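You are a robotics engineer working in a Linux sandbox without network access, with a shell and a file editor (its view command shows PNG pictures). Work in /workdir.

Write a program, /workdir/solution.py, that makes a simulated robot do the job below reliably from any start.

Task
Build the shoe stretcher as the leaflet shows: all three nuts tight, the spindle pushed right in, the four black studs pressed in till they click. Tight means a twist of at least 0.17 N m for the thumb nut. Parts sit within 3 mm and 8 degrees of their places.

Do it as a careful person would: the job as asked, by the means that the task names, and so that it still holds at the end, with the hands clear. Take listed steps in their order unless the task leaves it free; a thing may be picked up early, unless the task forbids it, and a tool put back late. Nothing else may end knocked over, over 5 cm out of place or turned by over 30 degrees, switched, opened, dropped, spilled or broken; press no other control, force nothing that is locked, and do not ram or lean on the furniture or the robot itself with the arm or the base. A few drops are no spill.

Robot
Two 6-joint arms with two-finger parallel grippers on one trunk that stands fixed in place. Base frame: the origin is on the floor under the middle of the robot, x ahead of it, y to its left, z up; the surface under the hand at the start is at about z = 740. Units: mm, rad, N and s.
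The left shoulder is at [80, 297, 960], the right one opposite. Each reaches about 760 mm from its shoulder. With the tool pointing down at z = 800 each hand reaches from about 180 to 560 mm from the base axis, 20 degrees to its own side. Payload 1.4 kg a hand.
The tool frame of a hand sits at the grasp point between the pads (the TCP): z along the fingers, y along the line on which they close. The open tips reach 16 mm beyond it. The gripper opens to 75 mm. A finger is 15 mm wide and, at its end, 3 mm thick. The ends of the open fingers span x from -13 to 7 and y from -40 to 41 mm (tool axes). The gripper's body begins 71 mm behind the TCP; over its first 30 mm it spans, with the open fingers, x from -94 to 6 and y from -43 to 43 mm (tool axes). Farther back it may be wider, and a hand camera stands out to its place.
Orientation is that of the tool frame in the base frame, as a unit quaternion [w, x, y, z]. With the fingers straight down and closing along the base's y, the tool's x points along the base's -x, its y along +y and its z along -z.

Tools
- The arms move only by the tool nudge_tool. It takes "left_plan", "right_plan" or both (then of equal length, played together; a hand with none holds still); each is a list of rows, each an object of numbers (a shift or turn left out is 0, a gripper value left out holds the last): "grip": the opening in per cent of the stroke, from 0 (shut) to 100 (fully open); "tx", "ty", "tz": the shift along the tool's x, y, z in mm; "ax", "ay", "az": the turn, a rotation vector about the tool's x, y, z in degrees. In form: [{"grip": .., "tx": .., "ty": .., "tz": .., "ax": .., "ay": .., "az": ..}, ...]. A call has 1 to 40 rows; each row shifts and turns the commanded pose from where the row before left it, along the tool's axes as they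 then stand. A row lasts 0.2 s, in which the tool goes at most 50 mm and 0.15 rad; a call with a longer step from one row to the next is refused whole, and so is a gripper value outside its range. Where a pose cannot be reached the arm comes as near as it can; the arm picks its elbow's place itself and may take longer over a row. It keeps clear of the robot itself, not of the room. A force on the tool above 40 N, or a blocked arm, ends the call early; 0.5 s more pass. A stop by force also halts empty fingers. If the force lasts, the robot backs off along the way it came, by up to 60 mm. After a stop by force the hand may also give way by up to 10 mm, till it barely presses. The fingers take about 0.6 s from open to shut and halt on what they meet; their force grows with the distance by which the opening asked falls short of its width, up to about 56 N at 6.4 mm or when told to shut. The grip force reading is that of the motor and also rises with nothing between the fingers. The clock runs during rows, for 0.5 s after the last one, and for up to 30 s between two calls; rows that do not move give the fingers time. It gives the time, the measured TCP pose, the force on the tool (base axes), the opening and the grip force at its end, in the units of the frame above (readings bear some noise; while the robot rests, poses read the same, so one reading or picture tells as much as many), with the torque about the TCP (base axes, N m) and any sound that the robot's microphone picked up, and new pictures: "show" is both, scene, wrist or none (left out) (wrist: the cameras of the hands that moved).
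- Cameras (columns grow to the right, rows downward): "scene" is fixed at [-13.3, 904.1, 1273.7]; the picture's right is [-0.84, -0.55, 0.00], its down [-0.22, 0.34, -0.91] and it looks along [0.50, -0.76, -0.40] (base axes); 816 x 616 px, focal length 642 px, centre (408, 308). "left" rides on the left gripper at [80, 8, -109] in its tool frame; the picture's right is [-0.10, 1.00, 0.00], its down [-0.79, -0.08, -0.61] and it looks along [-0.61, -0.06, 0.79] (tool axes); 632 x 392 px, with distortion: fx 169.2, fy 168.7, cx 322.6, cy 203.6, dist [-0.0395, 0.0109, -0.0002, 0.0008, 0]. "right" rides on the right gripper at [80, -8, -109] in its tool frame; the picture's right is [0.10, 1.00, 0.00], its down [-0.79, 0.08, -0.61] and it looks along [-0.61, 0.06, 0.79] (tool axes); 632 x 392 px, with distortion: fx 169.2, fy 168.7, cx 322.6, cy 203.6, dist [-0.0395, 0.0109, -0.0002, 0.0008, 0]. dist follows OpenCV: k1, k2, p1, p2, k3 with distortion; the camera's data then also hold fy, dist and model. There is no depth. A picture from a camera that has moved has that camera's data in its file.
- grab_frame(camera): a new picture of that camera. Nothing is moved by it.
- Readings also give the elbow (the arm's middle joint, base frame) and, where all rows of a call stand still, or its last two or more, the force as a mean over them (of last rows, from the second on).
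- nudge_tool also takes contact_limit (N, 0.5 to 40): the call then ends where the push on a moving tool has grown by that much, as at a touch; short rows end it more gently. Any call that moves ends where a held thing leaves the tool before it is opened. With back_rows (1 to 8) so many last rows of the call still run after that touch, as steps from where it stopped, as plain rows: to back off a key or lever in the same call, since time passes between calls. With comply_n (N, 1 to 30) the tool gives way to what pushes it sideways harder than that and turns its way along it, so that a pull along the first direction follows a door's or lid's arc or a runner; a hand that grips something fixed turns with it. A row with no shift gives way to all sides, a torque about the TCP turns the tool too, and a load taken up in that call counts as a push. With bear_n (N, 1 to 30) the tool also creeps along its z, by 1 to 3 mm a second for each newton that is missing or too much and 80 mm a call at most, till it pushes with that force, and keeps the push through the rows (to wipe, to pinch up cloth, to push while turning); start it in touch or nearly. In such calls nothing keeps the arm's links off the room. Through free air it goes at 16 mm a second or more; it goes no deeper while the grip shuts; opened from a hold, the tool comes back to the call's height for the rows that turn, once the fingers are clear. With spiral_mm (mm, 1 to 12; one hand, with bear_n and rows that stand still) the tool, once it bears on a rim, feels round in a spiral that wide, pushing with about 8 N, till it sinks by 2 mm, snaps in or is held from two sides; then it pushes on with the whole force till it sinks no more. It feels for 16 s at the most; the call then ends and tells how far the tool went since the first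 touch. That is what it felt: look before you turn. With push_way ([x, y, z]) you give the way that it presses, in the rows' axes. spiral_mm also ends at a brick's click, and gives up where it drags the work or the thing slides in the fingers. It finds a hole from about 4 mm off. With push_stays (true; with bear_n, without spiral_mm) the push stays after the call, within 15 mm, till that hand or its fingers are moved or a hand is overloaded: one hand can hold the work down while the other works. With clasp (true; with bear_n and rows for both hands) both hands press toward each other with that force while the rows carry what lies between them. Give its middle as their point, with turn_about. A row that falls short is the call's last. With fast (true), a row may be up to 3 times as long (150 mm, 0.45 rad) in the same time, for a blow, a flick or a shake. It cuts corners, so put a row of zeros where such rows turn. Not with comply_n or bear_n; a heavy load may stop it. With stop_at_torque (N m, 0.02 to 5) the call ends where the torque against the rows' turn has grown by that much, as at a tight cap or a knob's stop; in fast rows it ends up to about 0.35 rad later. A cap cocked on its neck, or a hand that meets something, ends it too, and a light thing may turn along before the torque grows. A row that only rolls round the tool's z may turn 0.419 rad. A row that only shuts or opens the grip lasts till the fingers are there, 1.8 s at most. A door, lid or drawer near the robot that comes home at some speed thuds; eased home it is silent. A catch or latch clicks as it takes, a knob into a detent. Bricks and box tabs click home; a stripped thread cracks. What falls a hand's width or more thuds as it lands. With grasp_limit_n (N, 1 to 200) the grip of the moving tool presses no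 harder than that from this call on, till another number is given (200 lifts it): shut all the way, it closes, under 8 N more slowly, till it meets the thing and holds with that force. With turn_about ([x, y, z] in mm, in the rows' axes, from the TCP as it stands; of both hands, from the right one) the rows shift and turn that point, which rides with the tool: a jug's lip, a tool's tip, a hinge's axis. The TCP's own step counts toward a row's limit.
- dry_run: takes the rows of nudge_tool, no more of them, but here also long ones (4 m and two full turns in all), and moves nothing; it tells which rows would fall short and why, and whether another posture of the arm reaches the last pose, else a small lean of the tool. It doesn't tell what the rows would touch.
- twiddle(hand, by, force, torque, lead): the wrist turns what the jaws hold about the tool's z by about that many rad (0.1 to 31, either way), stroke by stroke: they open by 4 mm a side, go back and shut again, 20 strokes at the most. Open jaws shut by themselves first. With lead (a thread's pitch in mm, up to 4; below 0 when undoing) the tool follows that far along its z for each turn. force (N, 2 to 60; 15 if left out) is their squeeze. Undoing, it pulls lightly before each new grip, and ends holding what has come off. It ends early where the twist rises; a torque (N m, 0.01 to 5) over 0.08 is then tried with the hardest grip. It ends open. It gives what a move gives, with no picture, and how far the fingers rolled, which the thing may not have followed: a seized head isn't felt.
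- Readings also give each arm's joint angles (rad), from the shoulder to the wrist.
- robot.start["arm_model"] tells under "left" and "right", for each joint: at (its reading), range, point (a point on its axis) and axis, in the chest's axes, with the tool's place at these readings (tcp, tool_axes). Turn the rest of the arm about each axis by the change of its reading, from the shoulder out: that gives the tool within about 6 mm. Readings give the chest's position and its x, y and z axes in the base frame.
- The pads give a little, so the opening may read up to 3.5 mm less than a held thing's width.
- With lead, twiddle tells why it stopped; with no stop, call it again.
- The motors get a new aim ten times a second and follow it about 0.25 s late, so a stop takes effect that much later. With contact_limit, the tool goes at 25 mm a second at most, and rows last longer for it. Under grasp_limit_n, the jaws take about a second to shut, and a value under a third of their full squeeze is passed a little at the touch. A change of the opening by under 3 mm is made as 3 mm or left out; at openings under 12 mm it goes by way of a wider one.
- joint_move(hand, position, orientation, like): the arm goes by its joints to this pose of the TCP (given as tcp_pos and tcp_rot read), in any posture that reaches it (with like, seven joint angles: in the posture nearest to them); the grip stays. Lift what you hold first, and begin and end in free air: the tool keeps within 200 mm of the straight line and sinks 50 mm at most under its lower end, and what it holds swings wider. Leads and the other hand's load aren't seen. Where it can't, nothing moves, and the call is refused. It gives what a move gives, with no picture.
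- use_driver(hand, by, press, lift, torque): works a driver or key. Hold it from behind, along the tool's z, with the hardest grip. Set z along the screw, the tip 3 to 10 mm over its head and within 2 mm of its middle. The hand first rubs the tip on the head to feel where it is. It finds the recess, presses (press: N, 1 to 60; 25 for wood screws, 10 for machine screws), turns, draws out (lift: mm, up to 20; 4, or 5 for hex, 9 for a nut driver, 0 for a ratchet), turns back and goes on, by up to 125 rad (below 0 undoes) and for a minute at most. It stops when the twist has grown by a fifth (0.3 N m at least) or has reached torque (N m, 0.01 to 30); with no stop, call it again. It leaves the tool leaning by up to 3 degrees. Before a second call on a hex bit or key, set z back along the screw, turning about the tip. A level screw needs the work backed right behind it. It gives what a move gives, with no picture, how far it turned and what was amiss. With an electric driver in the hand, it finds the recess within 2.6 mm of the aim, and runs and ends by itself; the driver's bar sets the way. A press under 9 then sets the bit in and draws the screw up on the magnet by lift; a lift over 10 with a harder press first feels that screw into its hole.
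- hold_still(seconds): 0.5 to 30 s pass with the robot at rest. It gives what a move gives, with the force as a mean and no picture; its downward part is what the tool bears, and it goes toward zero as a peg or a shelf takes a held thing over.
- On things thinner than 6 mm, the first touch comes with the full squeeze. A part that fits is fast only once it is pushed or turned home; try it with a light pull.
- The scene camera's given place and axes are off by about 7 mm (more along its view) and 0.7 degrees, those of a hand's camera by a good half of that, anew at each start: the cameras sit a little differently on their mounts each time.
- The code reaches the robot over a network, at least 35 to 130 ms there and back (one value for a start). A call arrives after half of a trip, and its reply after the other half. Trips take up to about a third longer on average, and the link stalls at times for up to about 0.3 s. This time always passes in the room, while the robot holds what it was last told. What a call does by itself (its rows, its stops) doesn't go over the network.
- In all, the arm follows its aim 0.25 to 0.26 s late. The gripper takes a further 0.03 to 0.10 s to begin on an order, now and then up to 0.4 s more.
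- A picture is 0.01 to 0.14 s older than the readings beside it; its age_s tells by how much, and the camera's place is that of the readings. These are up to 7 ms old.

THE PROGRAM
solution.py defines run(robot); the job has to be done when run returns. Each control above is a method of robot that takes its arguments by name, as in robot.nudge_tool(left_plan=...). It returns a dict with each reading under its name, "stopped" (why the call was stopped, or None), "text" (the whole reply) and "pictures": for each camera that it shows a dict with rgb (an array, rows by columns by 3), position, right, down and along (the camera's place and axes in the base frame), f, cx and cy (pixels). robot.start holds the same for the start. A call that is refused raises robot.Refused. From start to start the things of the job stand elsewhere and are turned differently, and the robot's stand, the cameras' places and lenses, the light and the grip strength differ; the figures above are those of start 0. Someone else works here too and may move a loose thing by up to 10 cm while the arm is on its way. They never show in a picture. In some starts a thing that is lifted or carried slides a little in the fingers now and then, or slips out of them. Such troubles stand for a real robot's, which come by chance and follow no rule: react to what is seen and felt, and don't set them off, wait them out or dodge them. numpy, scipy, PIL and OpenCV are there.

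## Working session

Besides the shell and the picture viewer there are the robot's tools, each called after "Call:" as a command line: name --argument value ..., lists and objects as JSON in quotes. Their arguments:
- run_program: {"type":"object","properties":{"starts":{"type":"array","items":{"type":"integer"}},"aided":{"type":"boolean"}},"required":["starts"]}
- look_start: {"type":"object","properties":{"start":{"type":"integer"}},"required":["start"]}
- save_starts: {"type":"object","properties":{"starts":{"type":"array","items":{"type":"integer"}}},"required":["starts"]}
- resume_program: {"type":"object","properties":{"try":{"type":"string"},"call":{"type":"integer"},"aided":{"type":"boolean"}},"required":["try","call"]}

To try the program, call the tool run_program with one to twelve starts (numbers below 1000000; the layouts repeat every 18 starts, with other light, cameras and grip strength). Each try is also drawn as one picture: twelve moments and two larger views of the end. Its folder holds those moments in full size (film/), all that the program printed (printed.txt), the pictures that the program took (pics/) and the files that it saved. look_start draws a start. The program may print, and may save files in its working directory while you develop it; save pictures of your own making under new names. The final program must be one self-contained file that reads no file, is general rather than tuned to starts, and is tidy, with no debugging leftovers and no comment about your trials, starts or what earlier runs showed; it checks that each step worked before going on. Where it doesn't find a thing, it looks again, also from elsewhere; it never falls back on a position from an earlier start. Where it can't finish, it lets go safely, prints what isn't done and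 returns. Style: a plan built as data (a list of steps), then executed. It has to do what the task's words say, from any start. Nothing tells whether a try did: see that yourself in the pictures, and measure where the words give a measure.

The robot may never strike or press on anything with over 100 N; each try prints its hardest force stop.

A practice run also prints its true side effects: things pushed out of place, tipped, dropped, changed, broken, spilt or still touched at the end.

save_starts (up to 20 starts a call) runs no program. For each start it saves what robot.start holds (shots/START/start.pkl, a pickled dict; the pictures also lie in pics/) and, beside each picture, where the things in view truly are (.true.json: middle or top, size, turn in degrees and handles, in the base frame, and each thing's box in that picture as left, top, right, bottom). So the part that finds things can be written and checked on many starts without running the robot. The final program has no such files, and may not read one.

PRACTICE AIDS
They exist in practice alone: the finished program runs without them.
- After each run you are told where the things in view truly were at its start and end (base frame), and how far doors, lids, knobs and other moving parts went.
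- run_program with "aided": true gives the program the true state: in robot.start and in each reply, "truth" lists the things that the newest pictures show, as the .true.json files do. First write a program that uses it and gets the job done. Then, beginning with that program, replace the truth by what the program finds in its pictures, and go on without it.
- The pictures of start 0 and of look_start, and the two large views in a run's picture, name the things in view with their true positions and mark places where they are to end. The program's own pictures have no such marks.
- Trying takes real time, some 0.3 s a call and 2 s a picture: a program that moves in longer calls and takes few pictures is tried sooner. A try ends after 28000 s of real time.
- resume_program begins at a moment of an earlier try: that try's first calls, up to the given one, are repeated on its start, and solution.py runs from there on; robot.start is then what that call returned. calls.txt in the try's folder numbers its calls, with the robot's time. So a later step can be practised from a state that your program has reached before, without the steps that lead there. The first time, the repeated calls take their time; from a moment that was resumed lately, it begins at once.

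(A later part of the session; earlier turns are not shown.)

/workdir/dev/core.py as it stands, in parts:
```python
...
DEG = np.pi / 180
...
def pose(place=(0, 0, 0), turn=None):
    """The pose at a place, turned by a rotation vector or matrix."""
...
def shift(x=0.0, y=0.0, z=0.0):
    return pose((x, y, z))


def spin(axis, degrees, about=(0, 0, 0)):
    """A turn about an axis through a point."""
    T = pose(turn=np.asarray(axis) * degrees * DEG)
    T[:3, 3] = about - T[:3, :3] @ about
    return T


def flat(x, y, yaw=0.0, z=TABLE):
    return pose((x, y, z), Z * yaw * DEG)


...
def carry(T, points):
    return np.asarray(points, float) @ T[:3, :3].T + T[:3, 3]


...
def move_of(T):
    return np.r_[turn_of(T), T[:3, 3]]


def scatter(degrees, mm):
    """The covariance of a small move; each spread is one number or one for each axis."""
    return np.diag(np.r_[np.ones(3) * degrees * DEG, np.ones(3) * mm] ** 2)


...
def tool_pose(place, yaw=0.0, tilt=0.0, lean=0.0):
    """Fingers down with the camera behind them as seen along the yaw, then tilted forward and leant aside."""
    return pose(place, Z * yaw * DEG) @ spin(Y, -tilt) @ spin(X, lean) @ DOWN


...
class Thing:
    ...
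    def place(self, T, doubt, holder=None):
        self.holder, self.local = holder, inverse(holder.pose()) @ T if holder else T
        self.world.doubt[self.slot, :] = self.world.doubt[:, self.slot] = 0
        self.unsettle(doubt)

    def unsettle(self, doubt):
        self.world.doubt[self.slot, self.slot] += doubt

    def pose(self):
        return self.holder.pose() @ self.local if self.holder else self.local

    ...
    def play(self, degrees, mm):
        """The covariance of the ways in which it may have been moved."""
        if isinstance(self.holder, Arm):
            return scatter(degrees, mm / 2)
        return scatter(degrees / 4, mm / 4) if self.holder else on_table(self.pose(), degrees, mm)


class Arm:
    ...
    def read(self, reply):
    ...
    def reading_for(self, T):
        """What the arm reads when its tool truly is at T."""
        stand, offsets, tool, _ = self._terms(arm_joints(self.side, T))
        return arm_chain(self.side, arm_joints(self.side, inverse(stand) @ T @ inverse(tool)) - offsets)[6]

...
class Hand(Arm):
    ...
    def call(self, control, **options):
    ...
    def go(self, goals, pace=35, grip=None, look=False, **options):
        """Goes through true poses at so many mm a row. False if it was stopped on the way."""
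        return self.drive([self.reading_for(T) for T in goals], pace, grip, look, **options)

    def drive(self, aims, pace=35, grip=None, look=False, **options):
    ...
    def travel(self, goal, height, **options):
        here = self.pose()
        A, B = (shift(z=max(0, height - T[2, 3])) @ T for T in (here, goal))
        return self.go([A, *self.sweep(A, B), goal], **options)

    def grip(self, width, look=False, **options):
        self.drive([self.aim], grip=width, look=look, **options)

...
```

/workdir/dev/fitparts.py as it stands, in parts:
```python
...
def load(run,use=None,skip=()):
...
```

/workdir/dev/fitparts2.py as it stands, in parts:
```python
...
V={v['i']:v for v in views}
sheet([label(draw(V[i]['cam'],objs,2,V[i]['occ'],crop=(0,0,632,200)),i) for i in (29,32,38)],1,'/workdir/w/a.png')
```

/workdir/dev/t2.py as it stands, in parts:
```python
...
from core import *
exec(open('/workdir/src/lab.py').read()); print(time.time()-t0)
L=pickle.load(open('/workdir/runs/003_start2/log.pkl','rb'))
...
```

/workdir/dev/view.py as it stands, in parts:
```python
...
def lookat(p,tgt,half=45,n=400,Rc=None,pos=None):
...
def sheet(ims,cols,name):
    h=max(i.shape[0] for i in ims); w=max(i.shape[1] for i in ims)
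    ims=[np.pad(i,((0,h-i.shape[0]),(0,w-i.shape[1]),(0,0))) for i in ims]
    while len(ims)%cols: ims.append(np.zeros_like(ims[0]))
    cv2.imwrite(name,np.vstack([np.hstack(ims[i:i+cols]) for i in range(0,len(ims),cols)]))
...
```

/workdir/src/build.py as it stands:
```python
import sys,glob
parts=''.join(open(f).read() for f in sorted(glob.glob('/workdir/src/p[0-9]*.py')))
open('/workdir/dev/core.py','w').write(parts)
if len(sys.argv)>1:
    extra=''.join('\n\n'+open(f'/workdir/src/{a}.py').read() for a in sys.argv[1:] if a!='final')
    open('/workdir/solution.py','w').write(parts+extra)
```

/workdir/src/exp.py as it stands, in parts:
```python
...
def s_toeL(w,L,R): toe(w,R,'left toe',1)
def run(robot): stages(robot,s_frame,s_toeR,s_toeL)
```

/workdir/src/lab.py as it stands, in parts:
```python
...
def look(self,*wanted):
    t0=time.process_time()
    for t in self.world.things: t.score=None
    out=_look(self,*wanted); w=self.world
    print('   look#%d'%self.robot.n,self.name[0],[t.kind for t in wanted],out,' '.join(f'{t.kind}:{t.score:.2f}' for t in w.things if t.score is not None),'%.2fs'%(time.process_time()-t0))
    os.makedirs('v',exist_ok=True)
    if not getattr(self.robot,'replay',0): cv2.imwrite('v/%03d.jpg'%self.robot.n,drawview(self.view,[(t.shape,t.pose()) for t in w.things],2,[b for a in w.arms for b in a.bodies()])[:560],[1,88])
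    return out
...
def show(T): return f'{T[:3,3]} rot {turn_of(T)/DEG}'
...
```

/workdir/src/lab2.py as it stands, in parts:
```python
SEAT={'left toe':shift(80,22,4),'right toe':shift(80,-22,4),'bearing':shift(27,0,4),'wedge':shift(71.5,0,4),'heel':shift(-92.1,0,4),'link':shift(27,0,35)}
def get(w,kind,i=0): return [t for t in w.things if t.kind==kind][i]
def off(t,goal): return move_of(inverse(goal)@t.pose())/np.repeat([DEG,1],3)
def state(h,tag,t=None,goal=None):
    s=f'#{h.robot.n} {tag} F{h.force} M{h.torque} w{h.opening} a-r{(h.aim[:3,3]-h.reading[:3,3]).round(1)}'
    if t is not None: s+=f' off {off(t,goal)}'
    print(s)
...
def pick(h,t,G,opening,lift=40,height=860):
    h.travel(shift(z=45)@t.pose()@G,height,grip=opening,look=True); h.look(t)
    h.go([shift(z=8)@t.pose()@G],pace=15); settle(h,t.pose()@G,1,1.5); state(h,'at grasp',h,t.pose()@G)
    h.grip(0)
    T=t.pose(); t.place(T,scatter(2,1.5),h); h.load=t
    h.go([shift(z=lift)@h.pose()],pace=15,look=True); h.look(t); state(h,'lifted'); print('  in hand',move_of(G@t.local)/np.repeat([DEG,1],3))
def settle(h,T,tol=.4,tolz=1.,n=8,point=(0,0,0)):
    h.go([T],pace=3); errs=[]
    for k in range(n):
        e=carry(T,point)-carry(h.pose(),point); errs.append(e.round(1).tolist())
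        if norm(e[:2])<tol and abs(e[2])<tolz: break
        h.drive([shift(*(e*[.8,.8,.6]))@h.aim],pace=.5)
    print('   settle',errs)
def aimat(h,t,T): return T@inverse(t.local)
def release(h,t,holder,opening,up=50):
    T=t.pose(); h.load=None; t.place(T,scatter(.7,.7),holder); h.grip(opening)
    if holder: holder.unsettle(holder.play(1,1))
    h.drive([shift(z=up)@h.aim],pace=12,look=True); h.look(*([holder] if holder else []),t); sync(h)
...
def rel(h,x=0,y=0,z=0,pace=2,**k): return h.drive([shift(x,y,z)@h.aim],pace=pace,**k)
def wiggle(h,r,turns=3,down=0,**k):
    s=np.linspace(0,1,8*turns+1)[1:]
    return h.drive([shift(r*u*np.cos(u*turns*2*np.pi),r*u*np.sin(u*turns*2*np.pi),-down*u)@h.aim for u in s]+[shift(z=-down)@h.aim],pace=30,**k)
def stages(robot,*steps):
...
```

```bash
cd /workdir; sed -i "s/    if not getattr(self.robot,'replay',0): cv2.imwrite/    if not self.robot.__dict__.get('replay'): cv2.imwrite/" src/lab.py
python - <<'EOF'
s=open('/workdir/src/exp.py').read()
s=s[:s.index('def run(')]+'''
def put(w,h,t,S,entry,end,opening,steps=3):
    f=get(w,'frame')
    h.travel(aimat(h,t,f.pose()@shift(z=entry+12)@S),850,look=True,pace=25); h.look(f,t)
    h.go([aimat(h,t,f.pose()@shift(z=entry+3)@S)],pace=2,look=True); h.look(f,t); state(h,'hover',t,f.pose()@S)
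    settle(h,aimat(h,t,f.pose()@shift(z=entry+2)@S),.5,1.5,3)
    rel(h,z=-7,pace=1); state(h,'down',t,f.pose()@S)
    if off(t,f.pose()@S)[5]>entry-2:
        wiggle(h,3,look=True); h.look(f,t); state(h,'wiggled',t,f.pose()@S)
    if off(t,f.pose()@S)[5]<entry-2:
        d=off(t,f.pose()@S)[5]-end
        for k in range(steps):
            rel(h,z=-d/steps,pace=2); state(h,'down',t,f.pose()@S)
        h.look(f,t); state(h,'down',t,f.pose()@S)
    release(h,t,f,opening); print('rest',off(t,f.pose()@S))
def s_wedge(w,L,R):
    R.travel(tool_pose((200,-480,930),-30),900)
    t=get(w,'wedge'); pick(L,t,tool_pose((-5,0,39.2-11+16),0),45); put(w,L,t,SEAT['wedge'],36,9,30)
def s_bearing(w,L,R):
    t=get(w,'bearing'); pick(L,t,tool_pose((0,0,29.6-9+16),0),45); put(w,L,t,SEAT['bearing'],31,12,26)
def s_heel(w,L,R):
    t=get(w,'heel'); pick(L,t,tool_pose((0,0,30),90),55); put(w,L,t,SEAT['heel'],46,-3,46,4)
def s_link(w,L,R):
    t=get(w,'link'); pick(L,t,tool_pose((0,0,13),-90),42); put(w,L,t,SEAT['link']@spin(Z,180),16,10,30,1)
def run(robot): stages(robot,s_frame,s_toeR,s_toeL,s_wedge,s_bearing,s_heel,s_link)
'''
open('/workdir/src/exp.py','w').write(s)
EOF
cd src; python build.py lab lab2 exp
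```

```text
(no output)
```

Call:
resume_program --try "011_start2" --call 97 --aided true

```text
start 2: the program ran to its end; ended at 373 s after 92 calls; force stops 0; side effects: none; picture: runs/012_start2/film.png
truly, at the start (base frame, mm): stretcher frame middle [317.0, -83.0, 766.0], turned -145.0 degrees; left toe block middle [466.0, -279.0, 758.0], turned -94.0 degrees; right toe block middle [398.0, -293.0, 758.0], turned -94.0 degrees; brass bearing middle [231.0, 43.0, 755.0], turned -143.0 degrees; wedge middle [252.0, 250.0, 760.0], turned 16.0 degrees; heel block middle [307.0, 354.0, 757.0], turned -64.0 degrees; link plate middle [412.0, 89.0, 760.0], turned 7.0 degrees; spindle middle [463.0, 175.0, 764.0], turned -83.0 degrees; pressure stud middle [199.0, -232.0, 758.0], turned -66.0 degrees; pressure stud middle [214.0, -265.0, 758.0], turned -66.0 degrees; pressure stud middle [228.0, -298.0, 758.0], turned -66.0 degrees; pressure stud middle [243.0, -330.0, 758.0], turned -66.0 degrees; thumb nut middle [329.0, -205.0, 747.0], turned -92.0 degrees; thumb nut middle [337.0, -253.0, 747.0], turned -27.0 degrees; thumb nut middle [332.0, -363.0, 747.0], turned -6.0 degrees; plug block middle [221.0, -281.0, 747.0], turned -66.0 degrees
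truly, at the end (base frame, mm): stretcher frame middle [320.0, -6.0, 766.0], turned -90.0 degrees; left toe block middle [341.0, -86.0, 762.0], turned -90.0 degrees; right toe block middle [297.0, -86.0, 762.0], turned -91.0 degrees; brass bearing middle [231.0, 43.0, 755.0], turned -143.0 degrees; wedge middle [319.0, -75.0, 788.0], turned -91.0 degrees; heel block middle [319.0, 86.0, 792.0], turned -90.0 degrees; link plate middle [319.0, -33.0, 777.0], turned 90.0 degrees; spindle middle [463.0, 175.0, 764.0], turned -83.0 degrees; pressure stud middle [199.0, -232.0, 758.0], turned -66.0 degrees; pressure stud middle [214.0, -265.0, 758.0], turned -66.0 degrees; pressure stud middle [228.0, -298.0, 758.0], turned -66.0 degrees; pressure stud middle [243.0, -330.0, 758.0], turned -66.0 degrees; thumb nut middle [329.0, -205.0, 747.0], turned -92.0 degrees; thumb nut middle [337.0, -253.0, 747.0], turned -27.0 degrees; thumb nut middle [332.0, -363.0, 747.0], turned -6.0 degrees; black plug middle [212.0, -598.0, 746.0], turned -90.0 degrees
 F[-0.3  1.1 21.7] M[ 0.16 -0.28  0.07] w35.4 a-r[  0.4  -0.2 -34.9] off [ 0.36 -0.03 -0.07  1.52  1.3  30.68]
   look#167 l ['frame', 'heel'] [True, True] frame:0.74 left toe:0.77 right toe:0.68 bearing:0.24 wedge:0.33 heel:0.75 link:0.61 spindle:0.67 0.44s
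#167 down F[-0.3  1.1 21.7] M[ 0.16 -0.28  0.07] w35.4 a-r[  0.4  -0.2 -34.9] off [ 0.57 -0.09 -0.12  1.16  1.22 32.  ]
   look#169 l ['frame', 'heel'] [True, True] frame:0.70 left toe:0.75 right toe:0.79 bearing:0.27 wedge:0.35 heel:0.76 link:0.63 spindle:0.77 0.35s
rest [ 0.82  0.05 -0.32  1.04  0.48 31.38]
=== checkpoint s_heel call 170
   look#171 l ['link'] [True] frame:0.75 right toe:0.84 heel:0.81 link:0.83 spindle:0.52 0.31s
   settle [[-1.7, 1.2, -3.1], [0.5, -0.2, 0.5]]
#174 at grasp F[ 1.8 -0.9  0.7] M[ 0.   -0.01 -0.01] w42.3 a-r[-0.7  0.9 -1.3] off [-0.16 -0.34  0.12  0.26 -0.42  0.49]
   look#176 l ['link'] [True] frame:0.75 right toe:0.86 heel:0.75 link:0.74 spindle:0.55 0.33s
#176 lifted F[ 3.2 -3.2 -2.4] M[-0.04 -0.03 -0.02] w22.9 a-r[ 1.  -0.1  4. ]
  in hand [ 0.2   0.21 -0.19  0.38 -0.41  0.64]
   look#177 l ['frame', 'link'] [True, True] frame:0.81 left toe:0.76 right toe:0.79 wedge:0.29 heel:0.62 link:0.70 spindle:0.62 rack:0.89 0.40s
   look#178 l ['frame', 'link'] [True, True] frame:0.81 left toe:0.75 right toe:0.80 wedge:0.28 heel:0.61 link:0.64 spindle:0.64 0.56s
#178 hover F[-0.5  0.  -0.7] M[ 0.01  0.04 -0.04] w22.9 a-r[-1.   0.7 -1.4] off [-0.42 -0.02  0.07 -0.74 -1.24 20.2 ]
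   settle [[-1.0, 0.1, -0.9], [0.3, -0.8, 1.0], [0.7, -0.6, 1.0]]
#183 down F[0.9 0.1 0.4] M[ 0.02 -0.01  0.01] w22.9 a-r[-0.7 -0.1 -3.2] off [-0.28 -0.12  0.09 -0.83 -0.71 14.69]
   look#184 l ['frame', 'link'] [True, True] frame:0.79 left toe:0.78 right toe:0.70 wedge:0.20 heel:0.54 link:0.56 spindle:0.60 0.53s
#184 wiggled F[ 1.4 -1.8  0.2] M[ 0.04 -0.01  0.04] w22.9 a-r[-0.4 -0.5  0.3] off [-0.03 -0.45 -0.07 -0.48  0.55 11.03]
#185 down F[ 0.4 -0.1 -0.2] M[ 0.    0.03 -0.02] w22.9 a-r[0.5 0.  0.7] off [-0.03 -0.44 -0.06 -0.95  1.39  9.52]
   look#186 l ['frame', 'link'] [True, True] frame:0.79 left toe:0.79 right toe:0.75 wedge:0.19 heel:0.58 link:0.58 spindle:0.61 0.51s
#186 down F[ 0.4 -0.1 -0.2] M[ 0.    0.03 -0.02] w22.9 a-r[0.5 0.  0.7] off [-0.11 -0.54 -0.1  -0.51  0.74  9.56]
   look#188 l ['frame', 'link'] [True, True] frame:0.77 left toe:0.74 right toe:0.77 wedge:0.26 heel:0.62 link:0.63 spindle:0.52 rack:0.92 0.52s
rest [-0.17 -0.77 -0.16  0.49  2.36  6.7 ]
=== checkpoint s_link call 189
```

```bash
cd /workdir; cat runs/012_start2/printed.txt | cut -c1-200 | sed 's/ frame:.*right toe:[0-9.]*//' | head -62
```

```text
   look#99 l ['wedge'] [True] bearing:0.86 wedge:0.93 heel:0.91 link:0.54 0.41s
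   settle [[-0.8, 0.3, -1.4]]
#101 at grasp F[-0.4 -0.6  0.7] M[0.03 0.   0.  ] w44.9 a-r[-0.7  0.3 -1.3] off [-0.38 -0.04  0.21 -0.66 -0.51 -1.35]
   look#103 l ['wedge'] [True] bearing:0.85 wedge:0.90 heel:0.80 link:0.47 0.25s
#103 lifted F[-0.5 -1.2 -1.7] M[-0.05  0.04  0.01] w23.2 a-r[ 2.1 -0.1  1.8]
  in hand [ 0.01 -0.23  0.61  0.8   0.08 -1.04]
   look#104 l ['frame', 'wedge'] [True, True] bearing:0.76 wedge:0.84 nut:0.88 rack:0.75 0.41s
   look#105 l ['frame', 'wedge'] [True, True] bearing:0.76 wedge:0.77 nut:0.91 rack:0.84 0.39s
#105 hover F[ 0.8 -0.7 -0.5] M[ 0.04 -0.02 -0.04] w23.2 a-r[-0.7 -0.7  0.4] off [-0.48  0.35  0.08 -0.42  0.56 38.46]
   settle [[0.3, -0.9, 3.1], [-0.0, 0.2, 1.1]]
#108 down F[ 1.4 -0.7  1.7] M[ 0.03 -0.02  0.01] w23.2 a-r[-0.4  0.7 -1.7] off [ 0.08 -0.03 -0.27  1.4   0.74 34.58]
   look#109 l ['frame', 'wedge'] [True, True] bearing:0.71 wedge:0.76 nut:0.89 0.18s
#109 wiggled F[ 1.6 -2.   0.8] M[-0.03  0.    0.03] w23.2 a-r[-0.2  1.5  1.1] off [ 0.16  0.13 -0.18  2.6   0.16 31.63]
#110 down F[ 1.1 -2.   3.4] M[-0.06  0.03 -0.01] w23.2 a-r[-0.2  1.7 -5.7] off [ 0.33 -0.02 -0.18  2.85  0.33 30.98]
#111 down F[-0.4  1.3  6.2] M[-0.12  0.01 -0.01] w23.2 a-r[ -0.    1.6 -12.7] off [ 0.5  -0.33 -0.19  2.92  0.28 30.45]
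#112 down F[ 0.3 -1.2  9.6] M[-0.12  0.1  -0.03] w23.2 a-r[  0.8   1.8 -19.7] off [ 0.58 -0.57 -0.2   3.25 -0.43 29.99]
   look#113 l ['frame', 'wedge'] [True, True] bearing:0.74 wedge:0.76 nut:0.90 0.48s
#113 down F[ 0.3 -1.2  9.6] M[-0.12  0.1  -0.03] w23.2 a-r[  0.8   1.8 -19.7] off [ 0.56 -0.48 -0.09  2.88  0.13 30.74]
   look#115 l ['frame', 'wedge'] [True, True] bearing:0.76 wedge:0.56 nut:0.90 0.61s
rest [ 0.14 -9.52 -0.39 -3.92 -0.31 26.13]
=== checkpoint s_wedge call 116
   look#117 l ['bearing'] [True] bearing:0.88 wedge:0.46 nut:0.74 nut:0.80 0.24s
   #118 nudge_tool left hand out of reach, approached as far as the arm can: row 1 (row 1: the arm would meet the robot's body; short by 12.0 mm and 0.0 rad)
   #119 nudge_tool left hand out of reach, approached as far as the arm can: row 2 (row 2: the arm would meet the robot's body; short by 4.0 mm and 0.0 rad)
   settle [[1.1, -0.3, -47.2], [0.8, -0.3, -45.9], [0.1, -0.1, -44.0], [-1.8, 0.5, -43.2], [-2.9, 1.1, -42.2], [-4.1, 0.7, -41.7], [-4.4, 0.6, -41.5], [-4.9, 1.0, -40.7]]
#135 at grasp F[-0.3 -0.5 -0.1] M[ 0.03 -0.01  0.01] w45.2 a-r[ -18.7    3.8 -201.3] off [ -0.26  -0.12  -0.07   3.49   3.68 -40.65]
   #137 nudge_tool left hand out of reach, approached as far as the arm can: row 15 (row 15: joint 4 at its end (1 is at the shoulder); short by 4.0 mm and 0.0 rad)
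   look#137 l ['bearing'] [False] frame:0.84 bearing:0.12 wedge:0.71 0.21s
#137 lifted F[-0.6  0.9 -0.8] M[-0.03 -0.02 -0.02] w0.0 a-r[0. 0. 0.]
  in hand [ -0.37   0.15  -0.03   3.17  -4.33 -40.44]
   look#138 l ['frame', 'bearing'] [True, False] bearing:0.34 wedge:0.66 link:0.68 0.70s
   look#139 l ['frame', 'bearing'] [True, False] bearing:0.50 wedge:0.57 0.57s
#139 hover F[-0.8  0.6  0.1] M[ 0.    0.05 -0.02] w0.0 a-r[ 0.   1.  -0.9] off [-0.05 -0.05 -0.37  1.07  0.13 34.68]
   settle [[-0.2, 1.0, -1.6], [-0.2, 0.1, -0.1]]
#142 down F[-0.7 -0.1  0.3] M[0.01 0.   0.02] w0.0 a-r[ 0.   0.2 -1.8] off [ 0.05  0.06 -0.16 -0.99  0.22 26.9 ]
#143 down F[-1.5  0.4  0.5] M[-0.01 -0.01 -0.03] w0.0 a-r[ 0.   0.6 -2.6] off [ 0.22 -0.09 -0.15 -0.53  0.56 22.71]
#144 down F[ 1.1 -2.   0. ] M[0.01 0.02 0.  ] w0.0 a-r[ 0.9  0.7 -2.2] off [ 0.23 -0.09 -0.3  -0.58 -0.22 17.31]
#145 down F[ 0.3 -0.1  0.1] M[-0.02  0.03  0.01] w0.0 a-r[ 0.2 -0.5 -1.1] off [ 0.07  0.07 -0.13 -2.12  0.39 11.33]
   look#146 l ['frame', 'bearing'] [True, True] bearing:0.54 wedge:0.66 0.52s
#146 down F[ 0.3 -0.1  0.1] M[-0.02  0.03  0.01] w0.0 a-r[ 0.2 -0.5 -1.1] off [ 0.16 -0.14 -0.62 -1.97  0.89 11.47]
   look#148 l ['frame', 'bearing'] [True, False] bearing:0.46 wedge:0.54 link:0.69 nut:0.86 nut:0.86 0.39s
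rest [ 0.16 -0.14 -0.62 -1.97  0.89 11.47]
=== checkpoint s_bearing call 149
   look#150 l ['heel'] [True] heel:0.92 link:0.66 spindle:0.39 0.16s
   settle [[-0.9, -0.0, -2.3], [-0.2, -0.3, -0.8]]
#153 at grasp F[ 1.1 -1.3  0.1] M[0.   0.05 0.06] w55.1 a-r[-1.  -0.4 -2.1] off [-0.11 -0.41  0.11 -0.36  0.19 -0.77]
   look#155 l ['heel'] [True] heel:0.79 link:0.79 spindle:0.51 0.14s
#155 lifted F[ 0.1  0.5 -1.4] M[-0.04 -0.04  0.01] w35.4 a-r[0.5 0.4 2.3]
  in hand [-0.25 -0.5   0.18  0.06  0.36 -0.35]
   look#156 l ['frame', 'heel'] [True, True] bearing:0.25 wedge:0.35 heel:0.81 link:0.95 spindle:0.40 0.32s
   look#157 l ['frame', 'heel'] [True, True] bearing:0.27 wedge:0.38 heel:0.79 link:0.90 spindle:0.55 0.25s
#157 hover F[-0.8 -0.6 -0.2] M[0.   0.04 0.  ] w35.4 a-r[-0.6 -0.9 -1.7] off [ 0.48 -0.06 -0.13 -1.44  1.25 50.81]
   settle [[0.2, -0.9, -1.2], [0.7, -1.0, 0.1], [1.1, -0.2, 0.5]]
#162 down F[-0.2  0.6 -1.4] M[0.01 0.01 0.03] w35.4 a-r[ 0.6 -0.5 -1.2] off [ 0.14  0.18  0.06  1.16  0.97 41.84]
#163 down F[ 0.6 -1.1  2.4] M[ 0.01 -0.07 -0.01] w35.4 a-r[ 0.6 -0.3 -3. ] off [ 0.36  0.08  0.05  1.36  1.1  32.48]
#164 down F[-0.3  1.1  7.7] M[ 0.06 -0.16 -0.01] w35.4 a-r[  0.2  -0.7 -13.6] off [ 0.36  0.08  0.05  0.96  1.5  31.79]
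#165 down F[-1.4  0.7 13.9] M[ 0.07 -0.2   0.04] w35.4 a-r[  0.6  -0.4 -24.2] off [ 0.36  0.08  0.04  1.26  1.1  31.18]
#166 down F[-0.3  1.1 21.7] M[ 0.16 -0.28  0.07] w35.4 a-r[  0.4  -0.2 -34.9] off [ 0.36 -0.03 -0.07  1.52  1.3  30.68]
   look#167 l ['frame', 'heel'] [True, True] bearing:0.24 wedge:0.33 heel:0.75 link:0.61 spindle:0.67 0.44s
#167 down F[-0.3  1.1 21.7] M[ 0.16 -0.28  0.07] w35.4 a-r[  0.4  -0.2 -34.9] off [ 0.57 -0.09 -0.12  1.16  1.22 32.  ]
   look#169 l ['frame', 'heel'] [True, True] bearing:0.27 wedge:0.35 heel:0.76 link:0.63 spindle:0.77 0.35s
rest [ 0.82  0.05 -0.32  1.04  0.48 31.38]
```

```bash
cd /workdir; ls runs/012_start2/v | tr '\n' ' '; cat > dev/crop.py <<'EOF'
import sys,cv2,numpy as np
# crop.py run x0 x1 y0 y1 cols n...   (overlay pics, 2x coordinates)
run=sys.argv[1]; x0,x1,y0,y1,cols=map(int,sys.argv[2:7]); ims=[]
for n in sys.argv[7:]:
    im=cv2.imread(f'/workdir/runs/{run}/v/{int(n):03d}.jpg')[y0:y1,x0:x1].copy(); cv2.putText(im,n,(4,18),0,.6,(0,0,255),2); ims.append(im)
while len(ims)%cols: ims.append(ims[0]*0)
cv2.imwrite('/workdir/w/a.png',np.vstack([np.hstack(ims[i:i+cols]) for i in range(0,len(ims),cols)]))
EOF
python dev/crop.py 012_start2 400 900 100 500 3 105 113 115 157 167 169
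```

```text
099.jpg 103.jpg 104.jpg 105.jpg 109.jpg 113.jpg 115.jpg 117.jpg 137.jpg 138.jpg 139.jpg 146.jpg 148.jpg 150.jpg 155.jpg 156.jpg 157.jpg 167.jpg 169.jpg 171.jpg 176.jpg 177.jpg 178.jpg 184.jpg 186.jpg 188.jpg 
```

View /workdir/w/a.png

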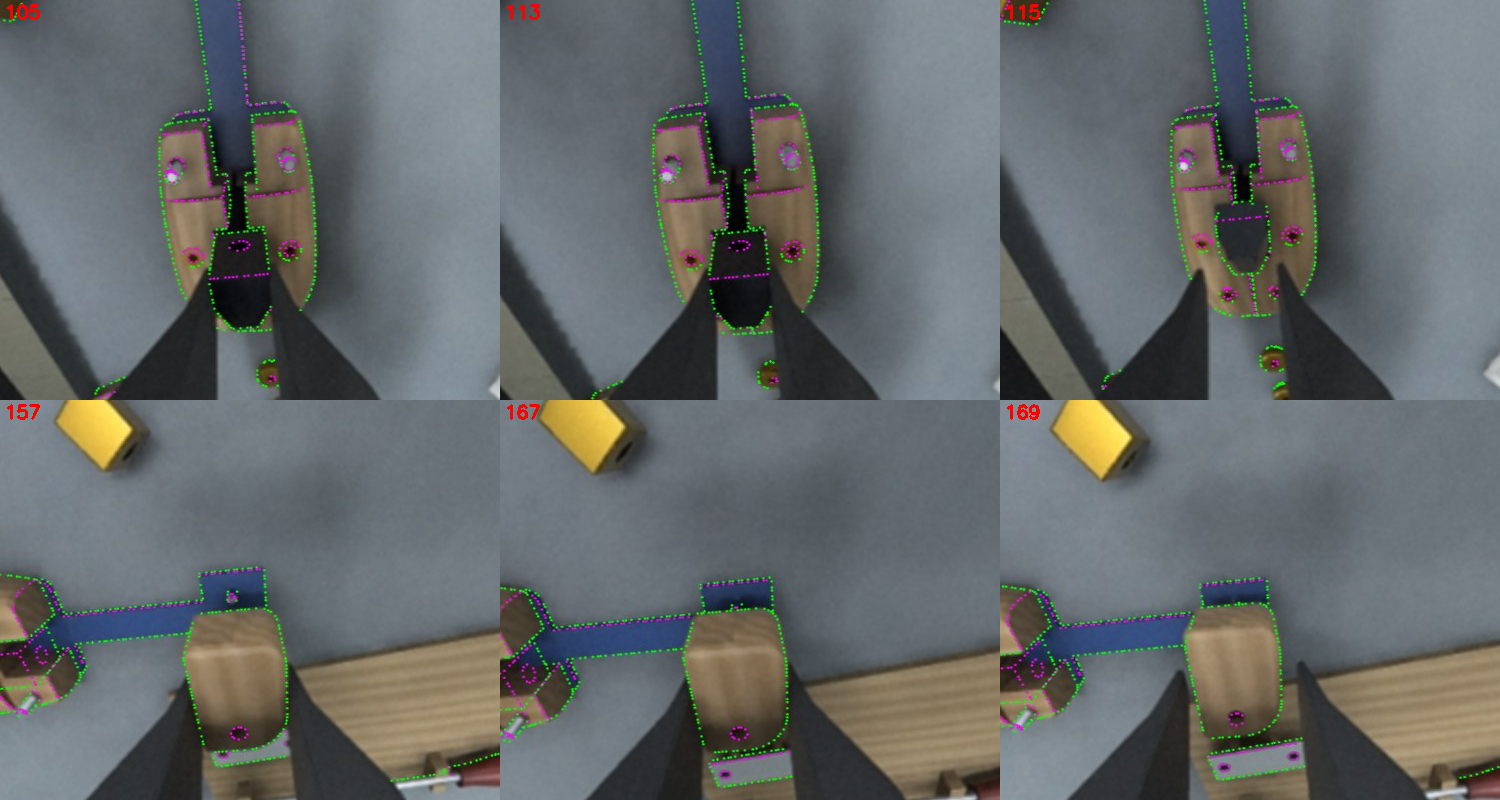

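```bash
cd /workdir; python - <<'EOF'
import cv2,numpy as np,pickle,sys
sys.path.insert(0,'dev')
from view import *
L=pickle.load(open('runs/011_start2/log.pkl','rb'))
ims=[]
p=L[96][2]['pictures']['right']; im=lookat(p,[320,-70,775],50,500); ims.append(np.clip((im/255.)**.6*255,0,255).astype(np.uint8))
L=pickle.load(open('runs/012_start2/log.pkl','rb'))
p=L[104-97][2]['pictures']['left']; im=lookat(p,[320,-70,775],50,500); ims.append(np.clip((im/255.)**.6*255,0,255).astype(np.uint8))
p=L[156-97][2]['pictures']['left']; im=lookat(p,[320,-70,775],50,500); ims.append(np.clip((im/255.)**.6*255,0,255).astype(np.uint8))
for n in ('025','027','029'):
    im=cv2.imread(f'runs/004_start2/pics/{n}_scene.png'); ims.append(cv2.resize(im[100:600,150:650],(500,500)))
sheet(ims,3,'w/a.png')
EOF
```

```text
(no output)
```

View /workdir/w/a.png

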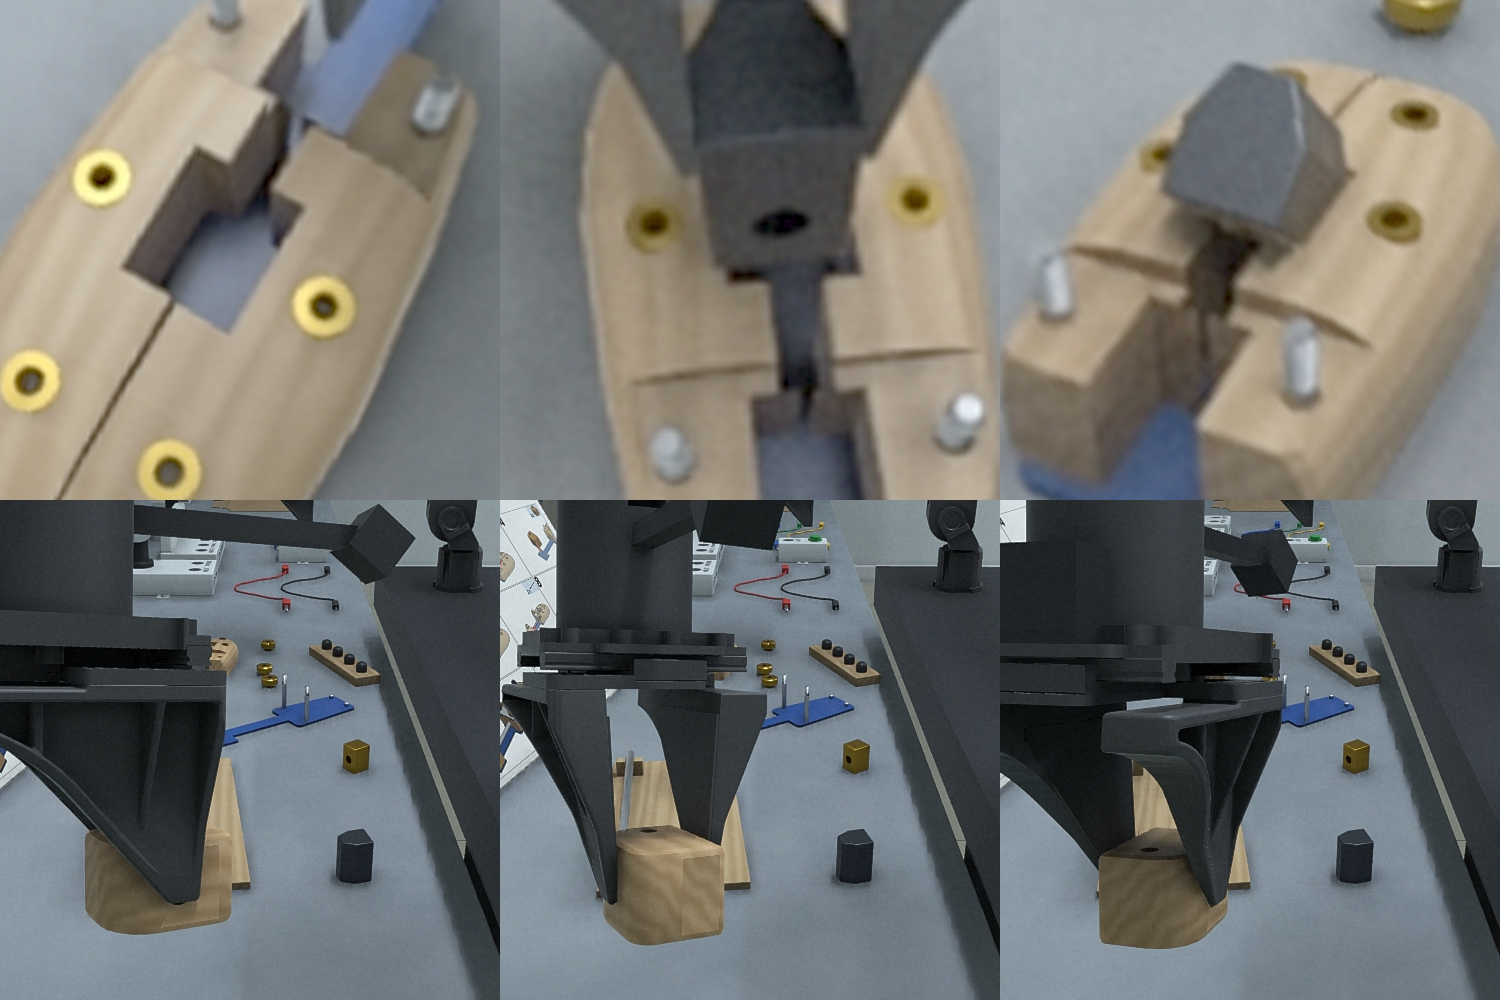

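```bash
cd /workdir; python - <<'EOF'
import cv2,numpy as np,pickle,sys
sys.path.insert(0,'dev')
from view import *
ims=[]
im=cv2.imread(f'runs/004_start2/pics/031_scene.png'); ims.append(cv2.resize(im[250:550,150:450],(700,700),interpolation=cv2.INTER_CUBIC))
L=pickle.load(open('runs/012_start2/log.pkl','rb'))
p=L[171-97][2]['pictures']['left']; im=lookat(p,[320,85,775],50,700); ims.append(np.clip((im/255.)**.7*255,0,255).astype(np.uint8))
ims.append(cv2.imread('runs/012_start2/film/11_373s.png')[:700,:700])
sheet(ims,3,'w/a.png')
EOF
```

```text
(no output)
```

View /workdir/w/a.png

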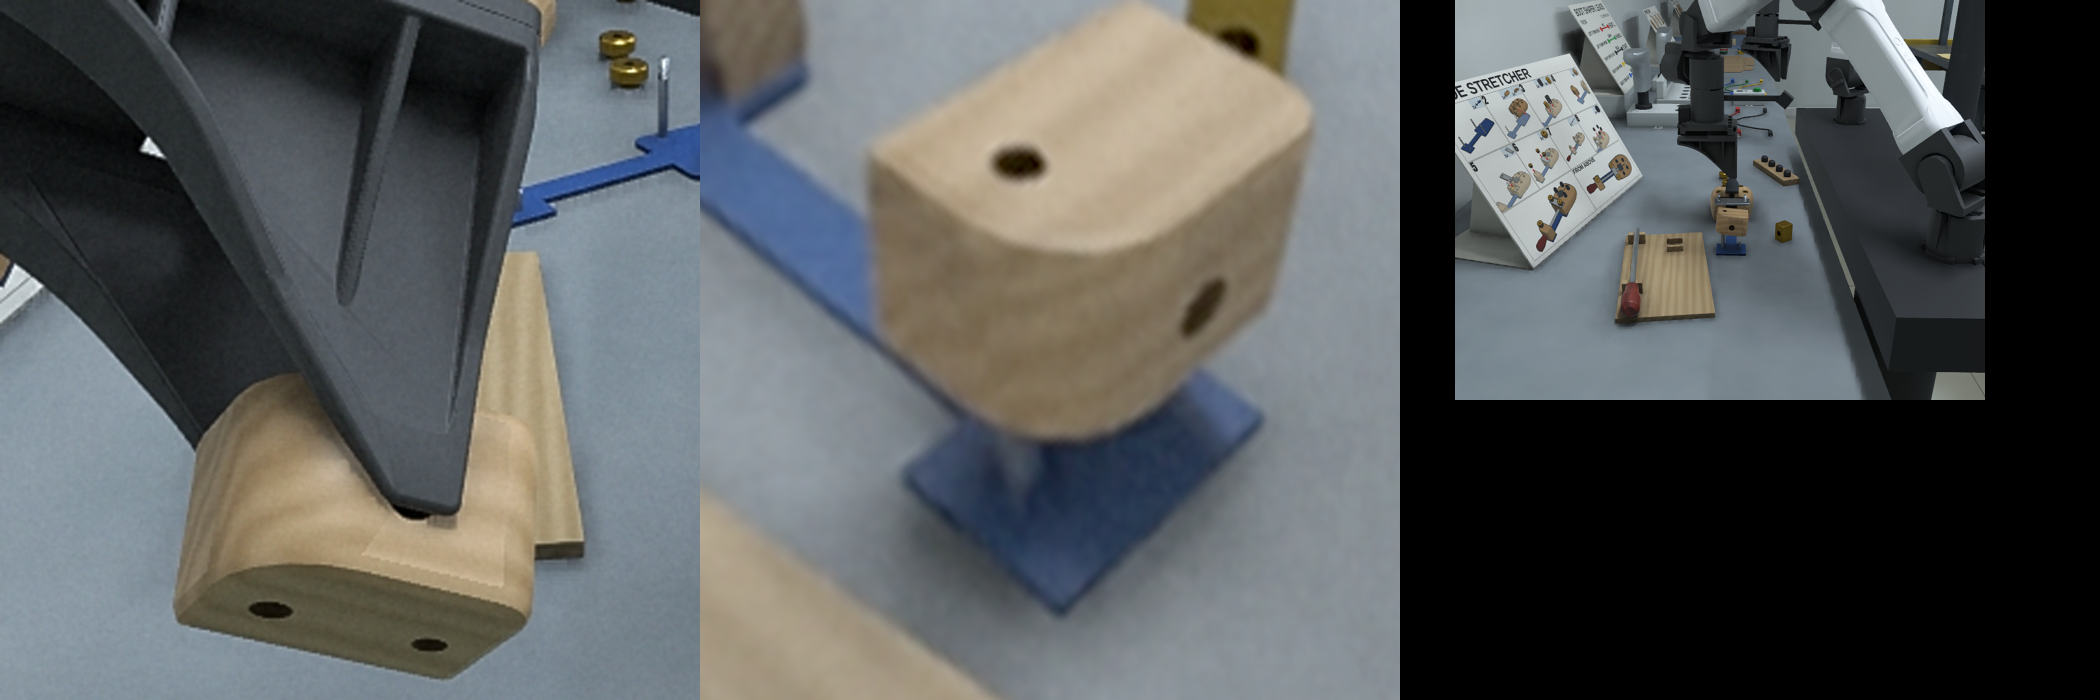

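```bash
cd /workdir; cat >> src/lab2.py <<'EOF'
def ease(h,T,pace,**k):
    lag=np.clip(h.aim[:3,3]-h.reading[:3,3],-2,2)*[.8,.8,0]
    h.drive([shift(*lag)@h.reading_for(T)],pace,**k)
def wig(h,T,r,deg,about,**k):
    us=np.arange(1,21)/20; a=us*2*np.pi*10/3; s=np.sin(np.pi*us)**.7*(us<1); s[-1]=0
    h.go([shift(r*si*np.cos(ai),r*si*np.sin(ai))@spin(Z,deg*si*np.sin(ai*.6),about)@T for si,ai in zip(s,a)],pace=30,**k)
def fit(h,t,f,S,entry,end,about=(0,0,0),over=5,deg=1.5):
    at=lambda z:aimat(h,t,f.pose()@shift(z=z)@S); H=lambda:off(t,f.pose()@S)[5]
    h.travel(at(entry+14),850,look=True,pace=25); h.look(f,t)
    h.go([at(entry+6)],pace=3,look=True); h.look(f,t); state(h,'hover',t,f.pose()@S)
    ease(h,at(entry+1),2); state(h,'hover',t,f.pose()@S)
    ease(h,at(entry-6),2); state(h,'enter',t,f.pose()@S); aim=entry-6; r=2
    for k in range(14):
        z=H()
        if z<end+1.5 and aim<=end-over: return True
        if z>aim+3.5 and z>end+1.5:
            if r>5: return False
            aim=z-5; wig(h,at(aim),r,deg,carry(f.pose()@S,about)); r+=1; state(h,'wiggled',t,f.pose()@S)
        else:
            aim=max(z-14,end-over); h.go([at(aim)],pace=4); r=2; state(h,'down',t,f.pose()@S)
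def pick(h,t,G,opening,lift=40,height=850):
    h.travel(shift(z=45)@t.pose()@G,height,grip=opening,look=True); h.look(t)
    h.go([shift(z=8)@t.pose()@G],pace=15); ease(h,shift(z=-1.5)@t.pose()@G,4); state(h,'at grasp',h,t.pose()@G)
    h.grip(0)
    T=t.pose(); t.place(T,scatter(2,1.5),h); h.load=t
    h.go([shift(z=lift)@h.pose()],pace=15,look=True); h.look(t); state(h,'lifted'); print('  in hand',move_of(G@t.local)/np.repeat([DEG,1],3))
EOF
python - <<'EOF'
s=open('/workdir/src/exp.py').read()
s=s[:s.index('def put(')]+'''
def put(w,h,t,S,entry,end,opening,about=(0,0,0),over=5):
    f=get(w,'frame'); print(fit(h,t,f,S,entry,end,about,over)); h.look(f,t); state(h,'end',t,f.pose()@S)
    release(h,t,f,opening); t.place(f.pose()@S,scatter(1,1),f); print(h.look(t),'rest',off(t,f.pose()@S))
def s_wedge(w,L,R):
    R.travel(tool_pose((200,-480,930),-30),900)
    t=get(w,'wedge'); pick(L,t,tool_pose((-5,0,39.2-11+16),0),45); put(w,L,t,SEAT['wedge'],36,10,30,over=1)
def s_bearing(w,L,R):
    t=get(w,'bearing'); pick(L,t,tool_pose((0,0,29.6-9+16),180),45); put(w,L,t,SEAT['bearing']@spin(Z,180),31,13,26,over=1)
def s_heel(w,L,R):
    t=get(w,'heel'); pick(L,t,tool_pose((0,0,30),90),55); put(w,L,t,SEAT['heel'],46,0,46,(2,13.5,0))
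def s_link(w,L,R):
    t=get(w,'link'); pick(L,t,tool_pose((0,0,13),-90),42); put(w,L,t,SEAT['link']@spin(Z,180),16,10,30,over=1)
def s_nut0(w,L,R):
    L.travel(tool_pose((150,560,960),70),900)
    f,t=get(w,'frame'),get(w,'nut'); t.local=flat(*t.local[:2,3],0); pick(R,t,tool_pose((0,0,4.5+16),45),42)
    S=shift(27,-24,39)@spin(Z,90); h=R; entry=12
    at=lambda z:aimat(h,t,f.pose()@shift(z=z)@S)
    h.travel(at(entry+14),850,look=True,pace=25); h.look(f,t)
    h.go([at(entry+6)],pace=3,look=True); h.look(f,t); state(h,'hover',t,f.pose()@S)
    ease(h,at(entry+1),2); state(h,'hover',t,f.pose()@S)
    ease(h,at(entry-6),2); state(h,'enter',t,f.pose()@S)
    wig(h,at(entry-7),2,0,(0,0,0)); state(h,'wiggled',t,f.pose()@S)
    h.go([at(entry-12)],2,look=True); h.look(f,t); state(h,'pushed',t,f.pose()@S)
def s_nut1(w,L,R):
    f,t=get(w,'frame'),get(w,'nut'); S=shift(27,-24,39)@spin(Z,90); h=R; h.load=None; t.place(t.pose(),scatter(1,1),f)
    for k in range(2):
        t0=h.robot.log[-1][2].get('t'); h.call('twiddle',hand='right',by=6.3,force=20,lead=1.); print(t0,h.robot.last['t'],show(h.pose())); t.unsettle(scatter(1,1.5)); f.unsettle(f.play(3,3)); h.look(f,t); state(h,'twiddled',t,f.pose()@S)
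def run(robot): stages(robot,s_frame,s_toeR,s_toeL,s_wedge,s_bearing,s_heel,s_link,s_nut0,s_nut1)
'''
open('/workdir/src/exp.py','w').write(s)
s=open('/workdir/src/lab.py').read()
s=s.replace("out,' '.join(f'{t.kind}:{t.score:.2f}' for t in w.things if t.score is not None),'%.2fs'%(time.process_time()-t0))","' '.join(str(o)[0]+':%.2f'%(t.score or 0) for t,o in zip(wanted,out)))")
open('/workdir/src/lab.py','w').write(s)
EOF
cd src; python build.py lab lab2 exp
```

```text
(no output)
```

Call:
resume_program --try "011_start2" --call 97 --aided true

```text
start 2: the program ran to its end; ended at 377 s after 89 calls; force stops 0; side effects: none; picture: runs/013_start2/film.png
truly, at the start (base frame, mm): stretcher frame middle [317.0, -83.0, 766.0], turned -145.0 degrees; left toe block middle [466.0, -279.0, 758.0], turned -94.0 degrees; right toe block middle [398.0, -293.0, 758.0], turned -94.0 degrees; brass bearing middle [231.0, 43.0, 755.0], turned -143.0 degrees; wedge middle [252.0, 250.0, 760.0], turned 16.0 degrees; heel block middle [307.0, 354.0, 757.0], turned -64.0 degrees; link plate middle [412.0, 89.0, 760.0], turned 7.0 degrees; spindle middle [463.0, 175.0, 764.0], turned -83.0 degrees; pressure stud middle [199.0, -232.0, 758.0], turned -66.0 degrees; pressure stud middle [214.0, -265.0, 758.0], turned -66.0 degrees; pressure stud middle [228.0, -298.0, 758.0], turned -66.0 degrees; pressure stud middle [243.0, -330.0, 758.0], turned -66.0 degrees; thumb nut middle [329.0, -205.0, 747.0], turned -92.0 degrees; thumb nut middle [337.0, -253.0, 747.0], turned -27.0 degrees; thumb nut middle [332.0, -363.0, 747.0], turned -6.0 degrees; plug block middle [221.0, -281.0, 747.0], turned -66.0 degrees
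truly, at the end (base frame, mm): stretcher frame middle [319.0, -5.0, 766.0], turned -90.0 degrees; left toe block middle [341.0, -86.0, 762.0], turned -89.0 degrees; right toe block middle [297.0, -85.0, 762.0], turned -90.0 degrees; brass bearing middle [319.0, -32.0, 759.0], turned 91.0 degrees; wedge middle [313.0, -81.0, 789.0], turned -89.0 degrees; heel block middle [319.0, 86.0, 761.0], turned -90.0 degrees; link plate middle [319.0, -33.0, 777.0], turned 90.0 degrees; spindle middle [463.0, 175.0, 764.0], turned -83.0 degrees; pressure stud middle [199.0, -232.0, 758.0], turned -66.0 degrees; pressure stud middle [214.0, -265.0, 758.0], turned -66.0 degrees; pressure stud middle [228.0, -298.0, 758.0], turned -66.0 degrees; pressure stud middle [243.0, -330.0, 758.0], turned -66.0 degrees; thumb nut middle [295.0, -32.0, 792.0], turned 179.0 degrees; thumb nut middle [337.0, -253.0, 747.0], turned -27.0 degrees; thumb nut middle [332.0, -363.0, 747.0], turned -6.0 degrees; spindle board middle [420.0, 161.0, 753.0], turned -83.0 degrees
'] T:0.76 T:0.68
#162 hover F[ 0.4 -0.4 -0.1] M[ 0.    0.04 -0.01] w22.9 a-r[-0.8 -0.9 -1.1] off [-0.46 -0.01  0.3   1.15 -0.92 23.26]
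#163 hover F[-4.6  4.5 -0.8] M[0.   0.02 0.02] w22.9 a-r[-1.7 -1.8 -0.8] off [-0.   -0.01  0.41  1.07 -1.1  17.74]
#164 enter F[ 0.5  0.6 -0.1] M[-0.01  0.03  0.01] w22.9 a-r[-1.3 -0.5 -2.3] off [-0.11 -0.02 -0.05 -1.    0.04 12.24]
#165 down F[-1.3  1.6 -0.1] M[0.01 0.   0.02] w22.9 a-r[-0.5 -0.6 -1. ] off [-0.11 -0.02  0.06  0.62 -0.54  9.95]
True
   look#166 l ['frame', 'link'] T:0.78 T:0.55
#166 end F[-1.3  1.6 -0.1] M[0.01 0.   0.02] w22.9 a-r[-0.5 -0.6 -1. ] off [-0.21  0.05 -0.12 -0.22  0.17 10.08]
   look#168 l ['frame', 'link'] T:0.77 T:0.62
   look#170 l ['link'] T:0.80
[True] rest [-0.15 -0.01 -0.15 -0.18  0.11  0.03]
=== checkpoint s_link call 170
   look#172 r ['nut'] T:0.78
#174 at grasp F[-0.3 -0.9  1.5] M[ 0.01 -0.01 -0.01] w42.3 a-r[-1.2  0.7 -2.4] off [ 0.23 -0.07  0.32 -0.54 -0.64 -0.89]
   look#176 r ['nut'] T:0.96
#176 lifted F[-0.1  0.7 -1.5] M[ 0.02 -0.03 -0.05] w21.5 a-r[1.3 0.7 1.4]
  in hand [-0.17  0.81  0.21  0.24  0.59 -1.33]
   look#177 r ['frame', 'nut'] T:0.73 T:0.98
   look#178 r ['frame', 'nut'] T:0.69 T:0.95
#178 hover F[-0.9 -1.1  0.2] M[ 0.02  0.   -0.02] w21.5 a-r[-1.3 -1.2 -1.1] off [-0.13  0.31 -0.33  1.19  0.91 19.  ]
#179 hover F[1.  0.9 0.3] M[0.01 0.04 0.02] w21.5 a-r[-1.6 -1.  -2.3] off [-0.08  0.2  -0.31  0.38  0.08 15.26]
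#180 enter F[ 0.8  0.4 -0.6] M[-0.03  0.03  0.01] w21.5 a-r[-0.8 -1.2 -2. ] off [ 0.08  0.13 -0.18 -0.51  0.46  8.  ]
#181 wiggled F[ 0.1  0.  -1.5] M[0.01 0.18 0.02] w21.5 a-r[ 0.  -0.4  0.4] off [ 0.17 -0.08 -0.28  0.    0.49  4.58]
   look#182 r ['frame', 'nut'] T:0.77 T:0.91
#182 pushed F[0.1 0.7 2.5] M[-0.01  0.18 -0.03] w21.5 a-r[-0.3 -0.7 -4.1] off [-0.01  0.02 -0.27  0.25  0.7   4.25]
=== checkpoint s_nut0 call 182
   #183 twiddle fingers rolled: 1.571 | strokes: 2 | stopped: the grip shut on nothing
319.6 374.8 [295.95 -32.28 820.4 ] rot [-15.66 178.54  -0.63]
   look#184 r ['frame', 'nut'] T:0.78 T:0.89
#184 twiddled F[0.1 0.1 0.6] M[-0.02  0.01 -0.01] w0.0 a-r[0. 0. 0.] off [ 0.08  0.18 -0.27  0.87  0.41  3.92]
   #185 twiddle fingers rolled: 0.0 | strokes: 0 | stopped: the jaws are shut, and hold nothing
None 377.4 [295.94 -32.29 820.35] rot [-15.67 178.57  -0.51]
   look#186 r ['frame', 'nut'] T:0.77 T:0.87
#186 twiddled F[-0.3 -0.3 -0.7] M[0.   0.02 0.04] w0.0 a-r[0. 0. 0.] off [ 0.13  0.33 -0.28  1.    0.44  3.64]
=== checkpoint s_nut1 call 186
```

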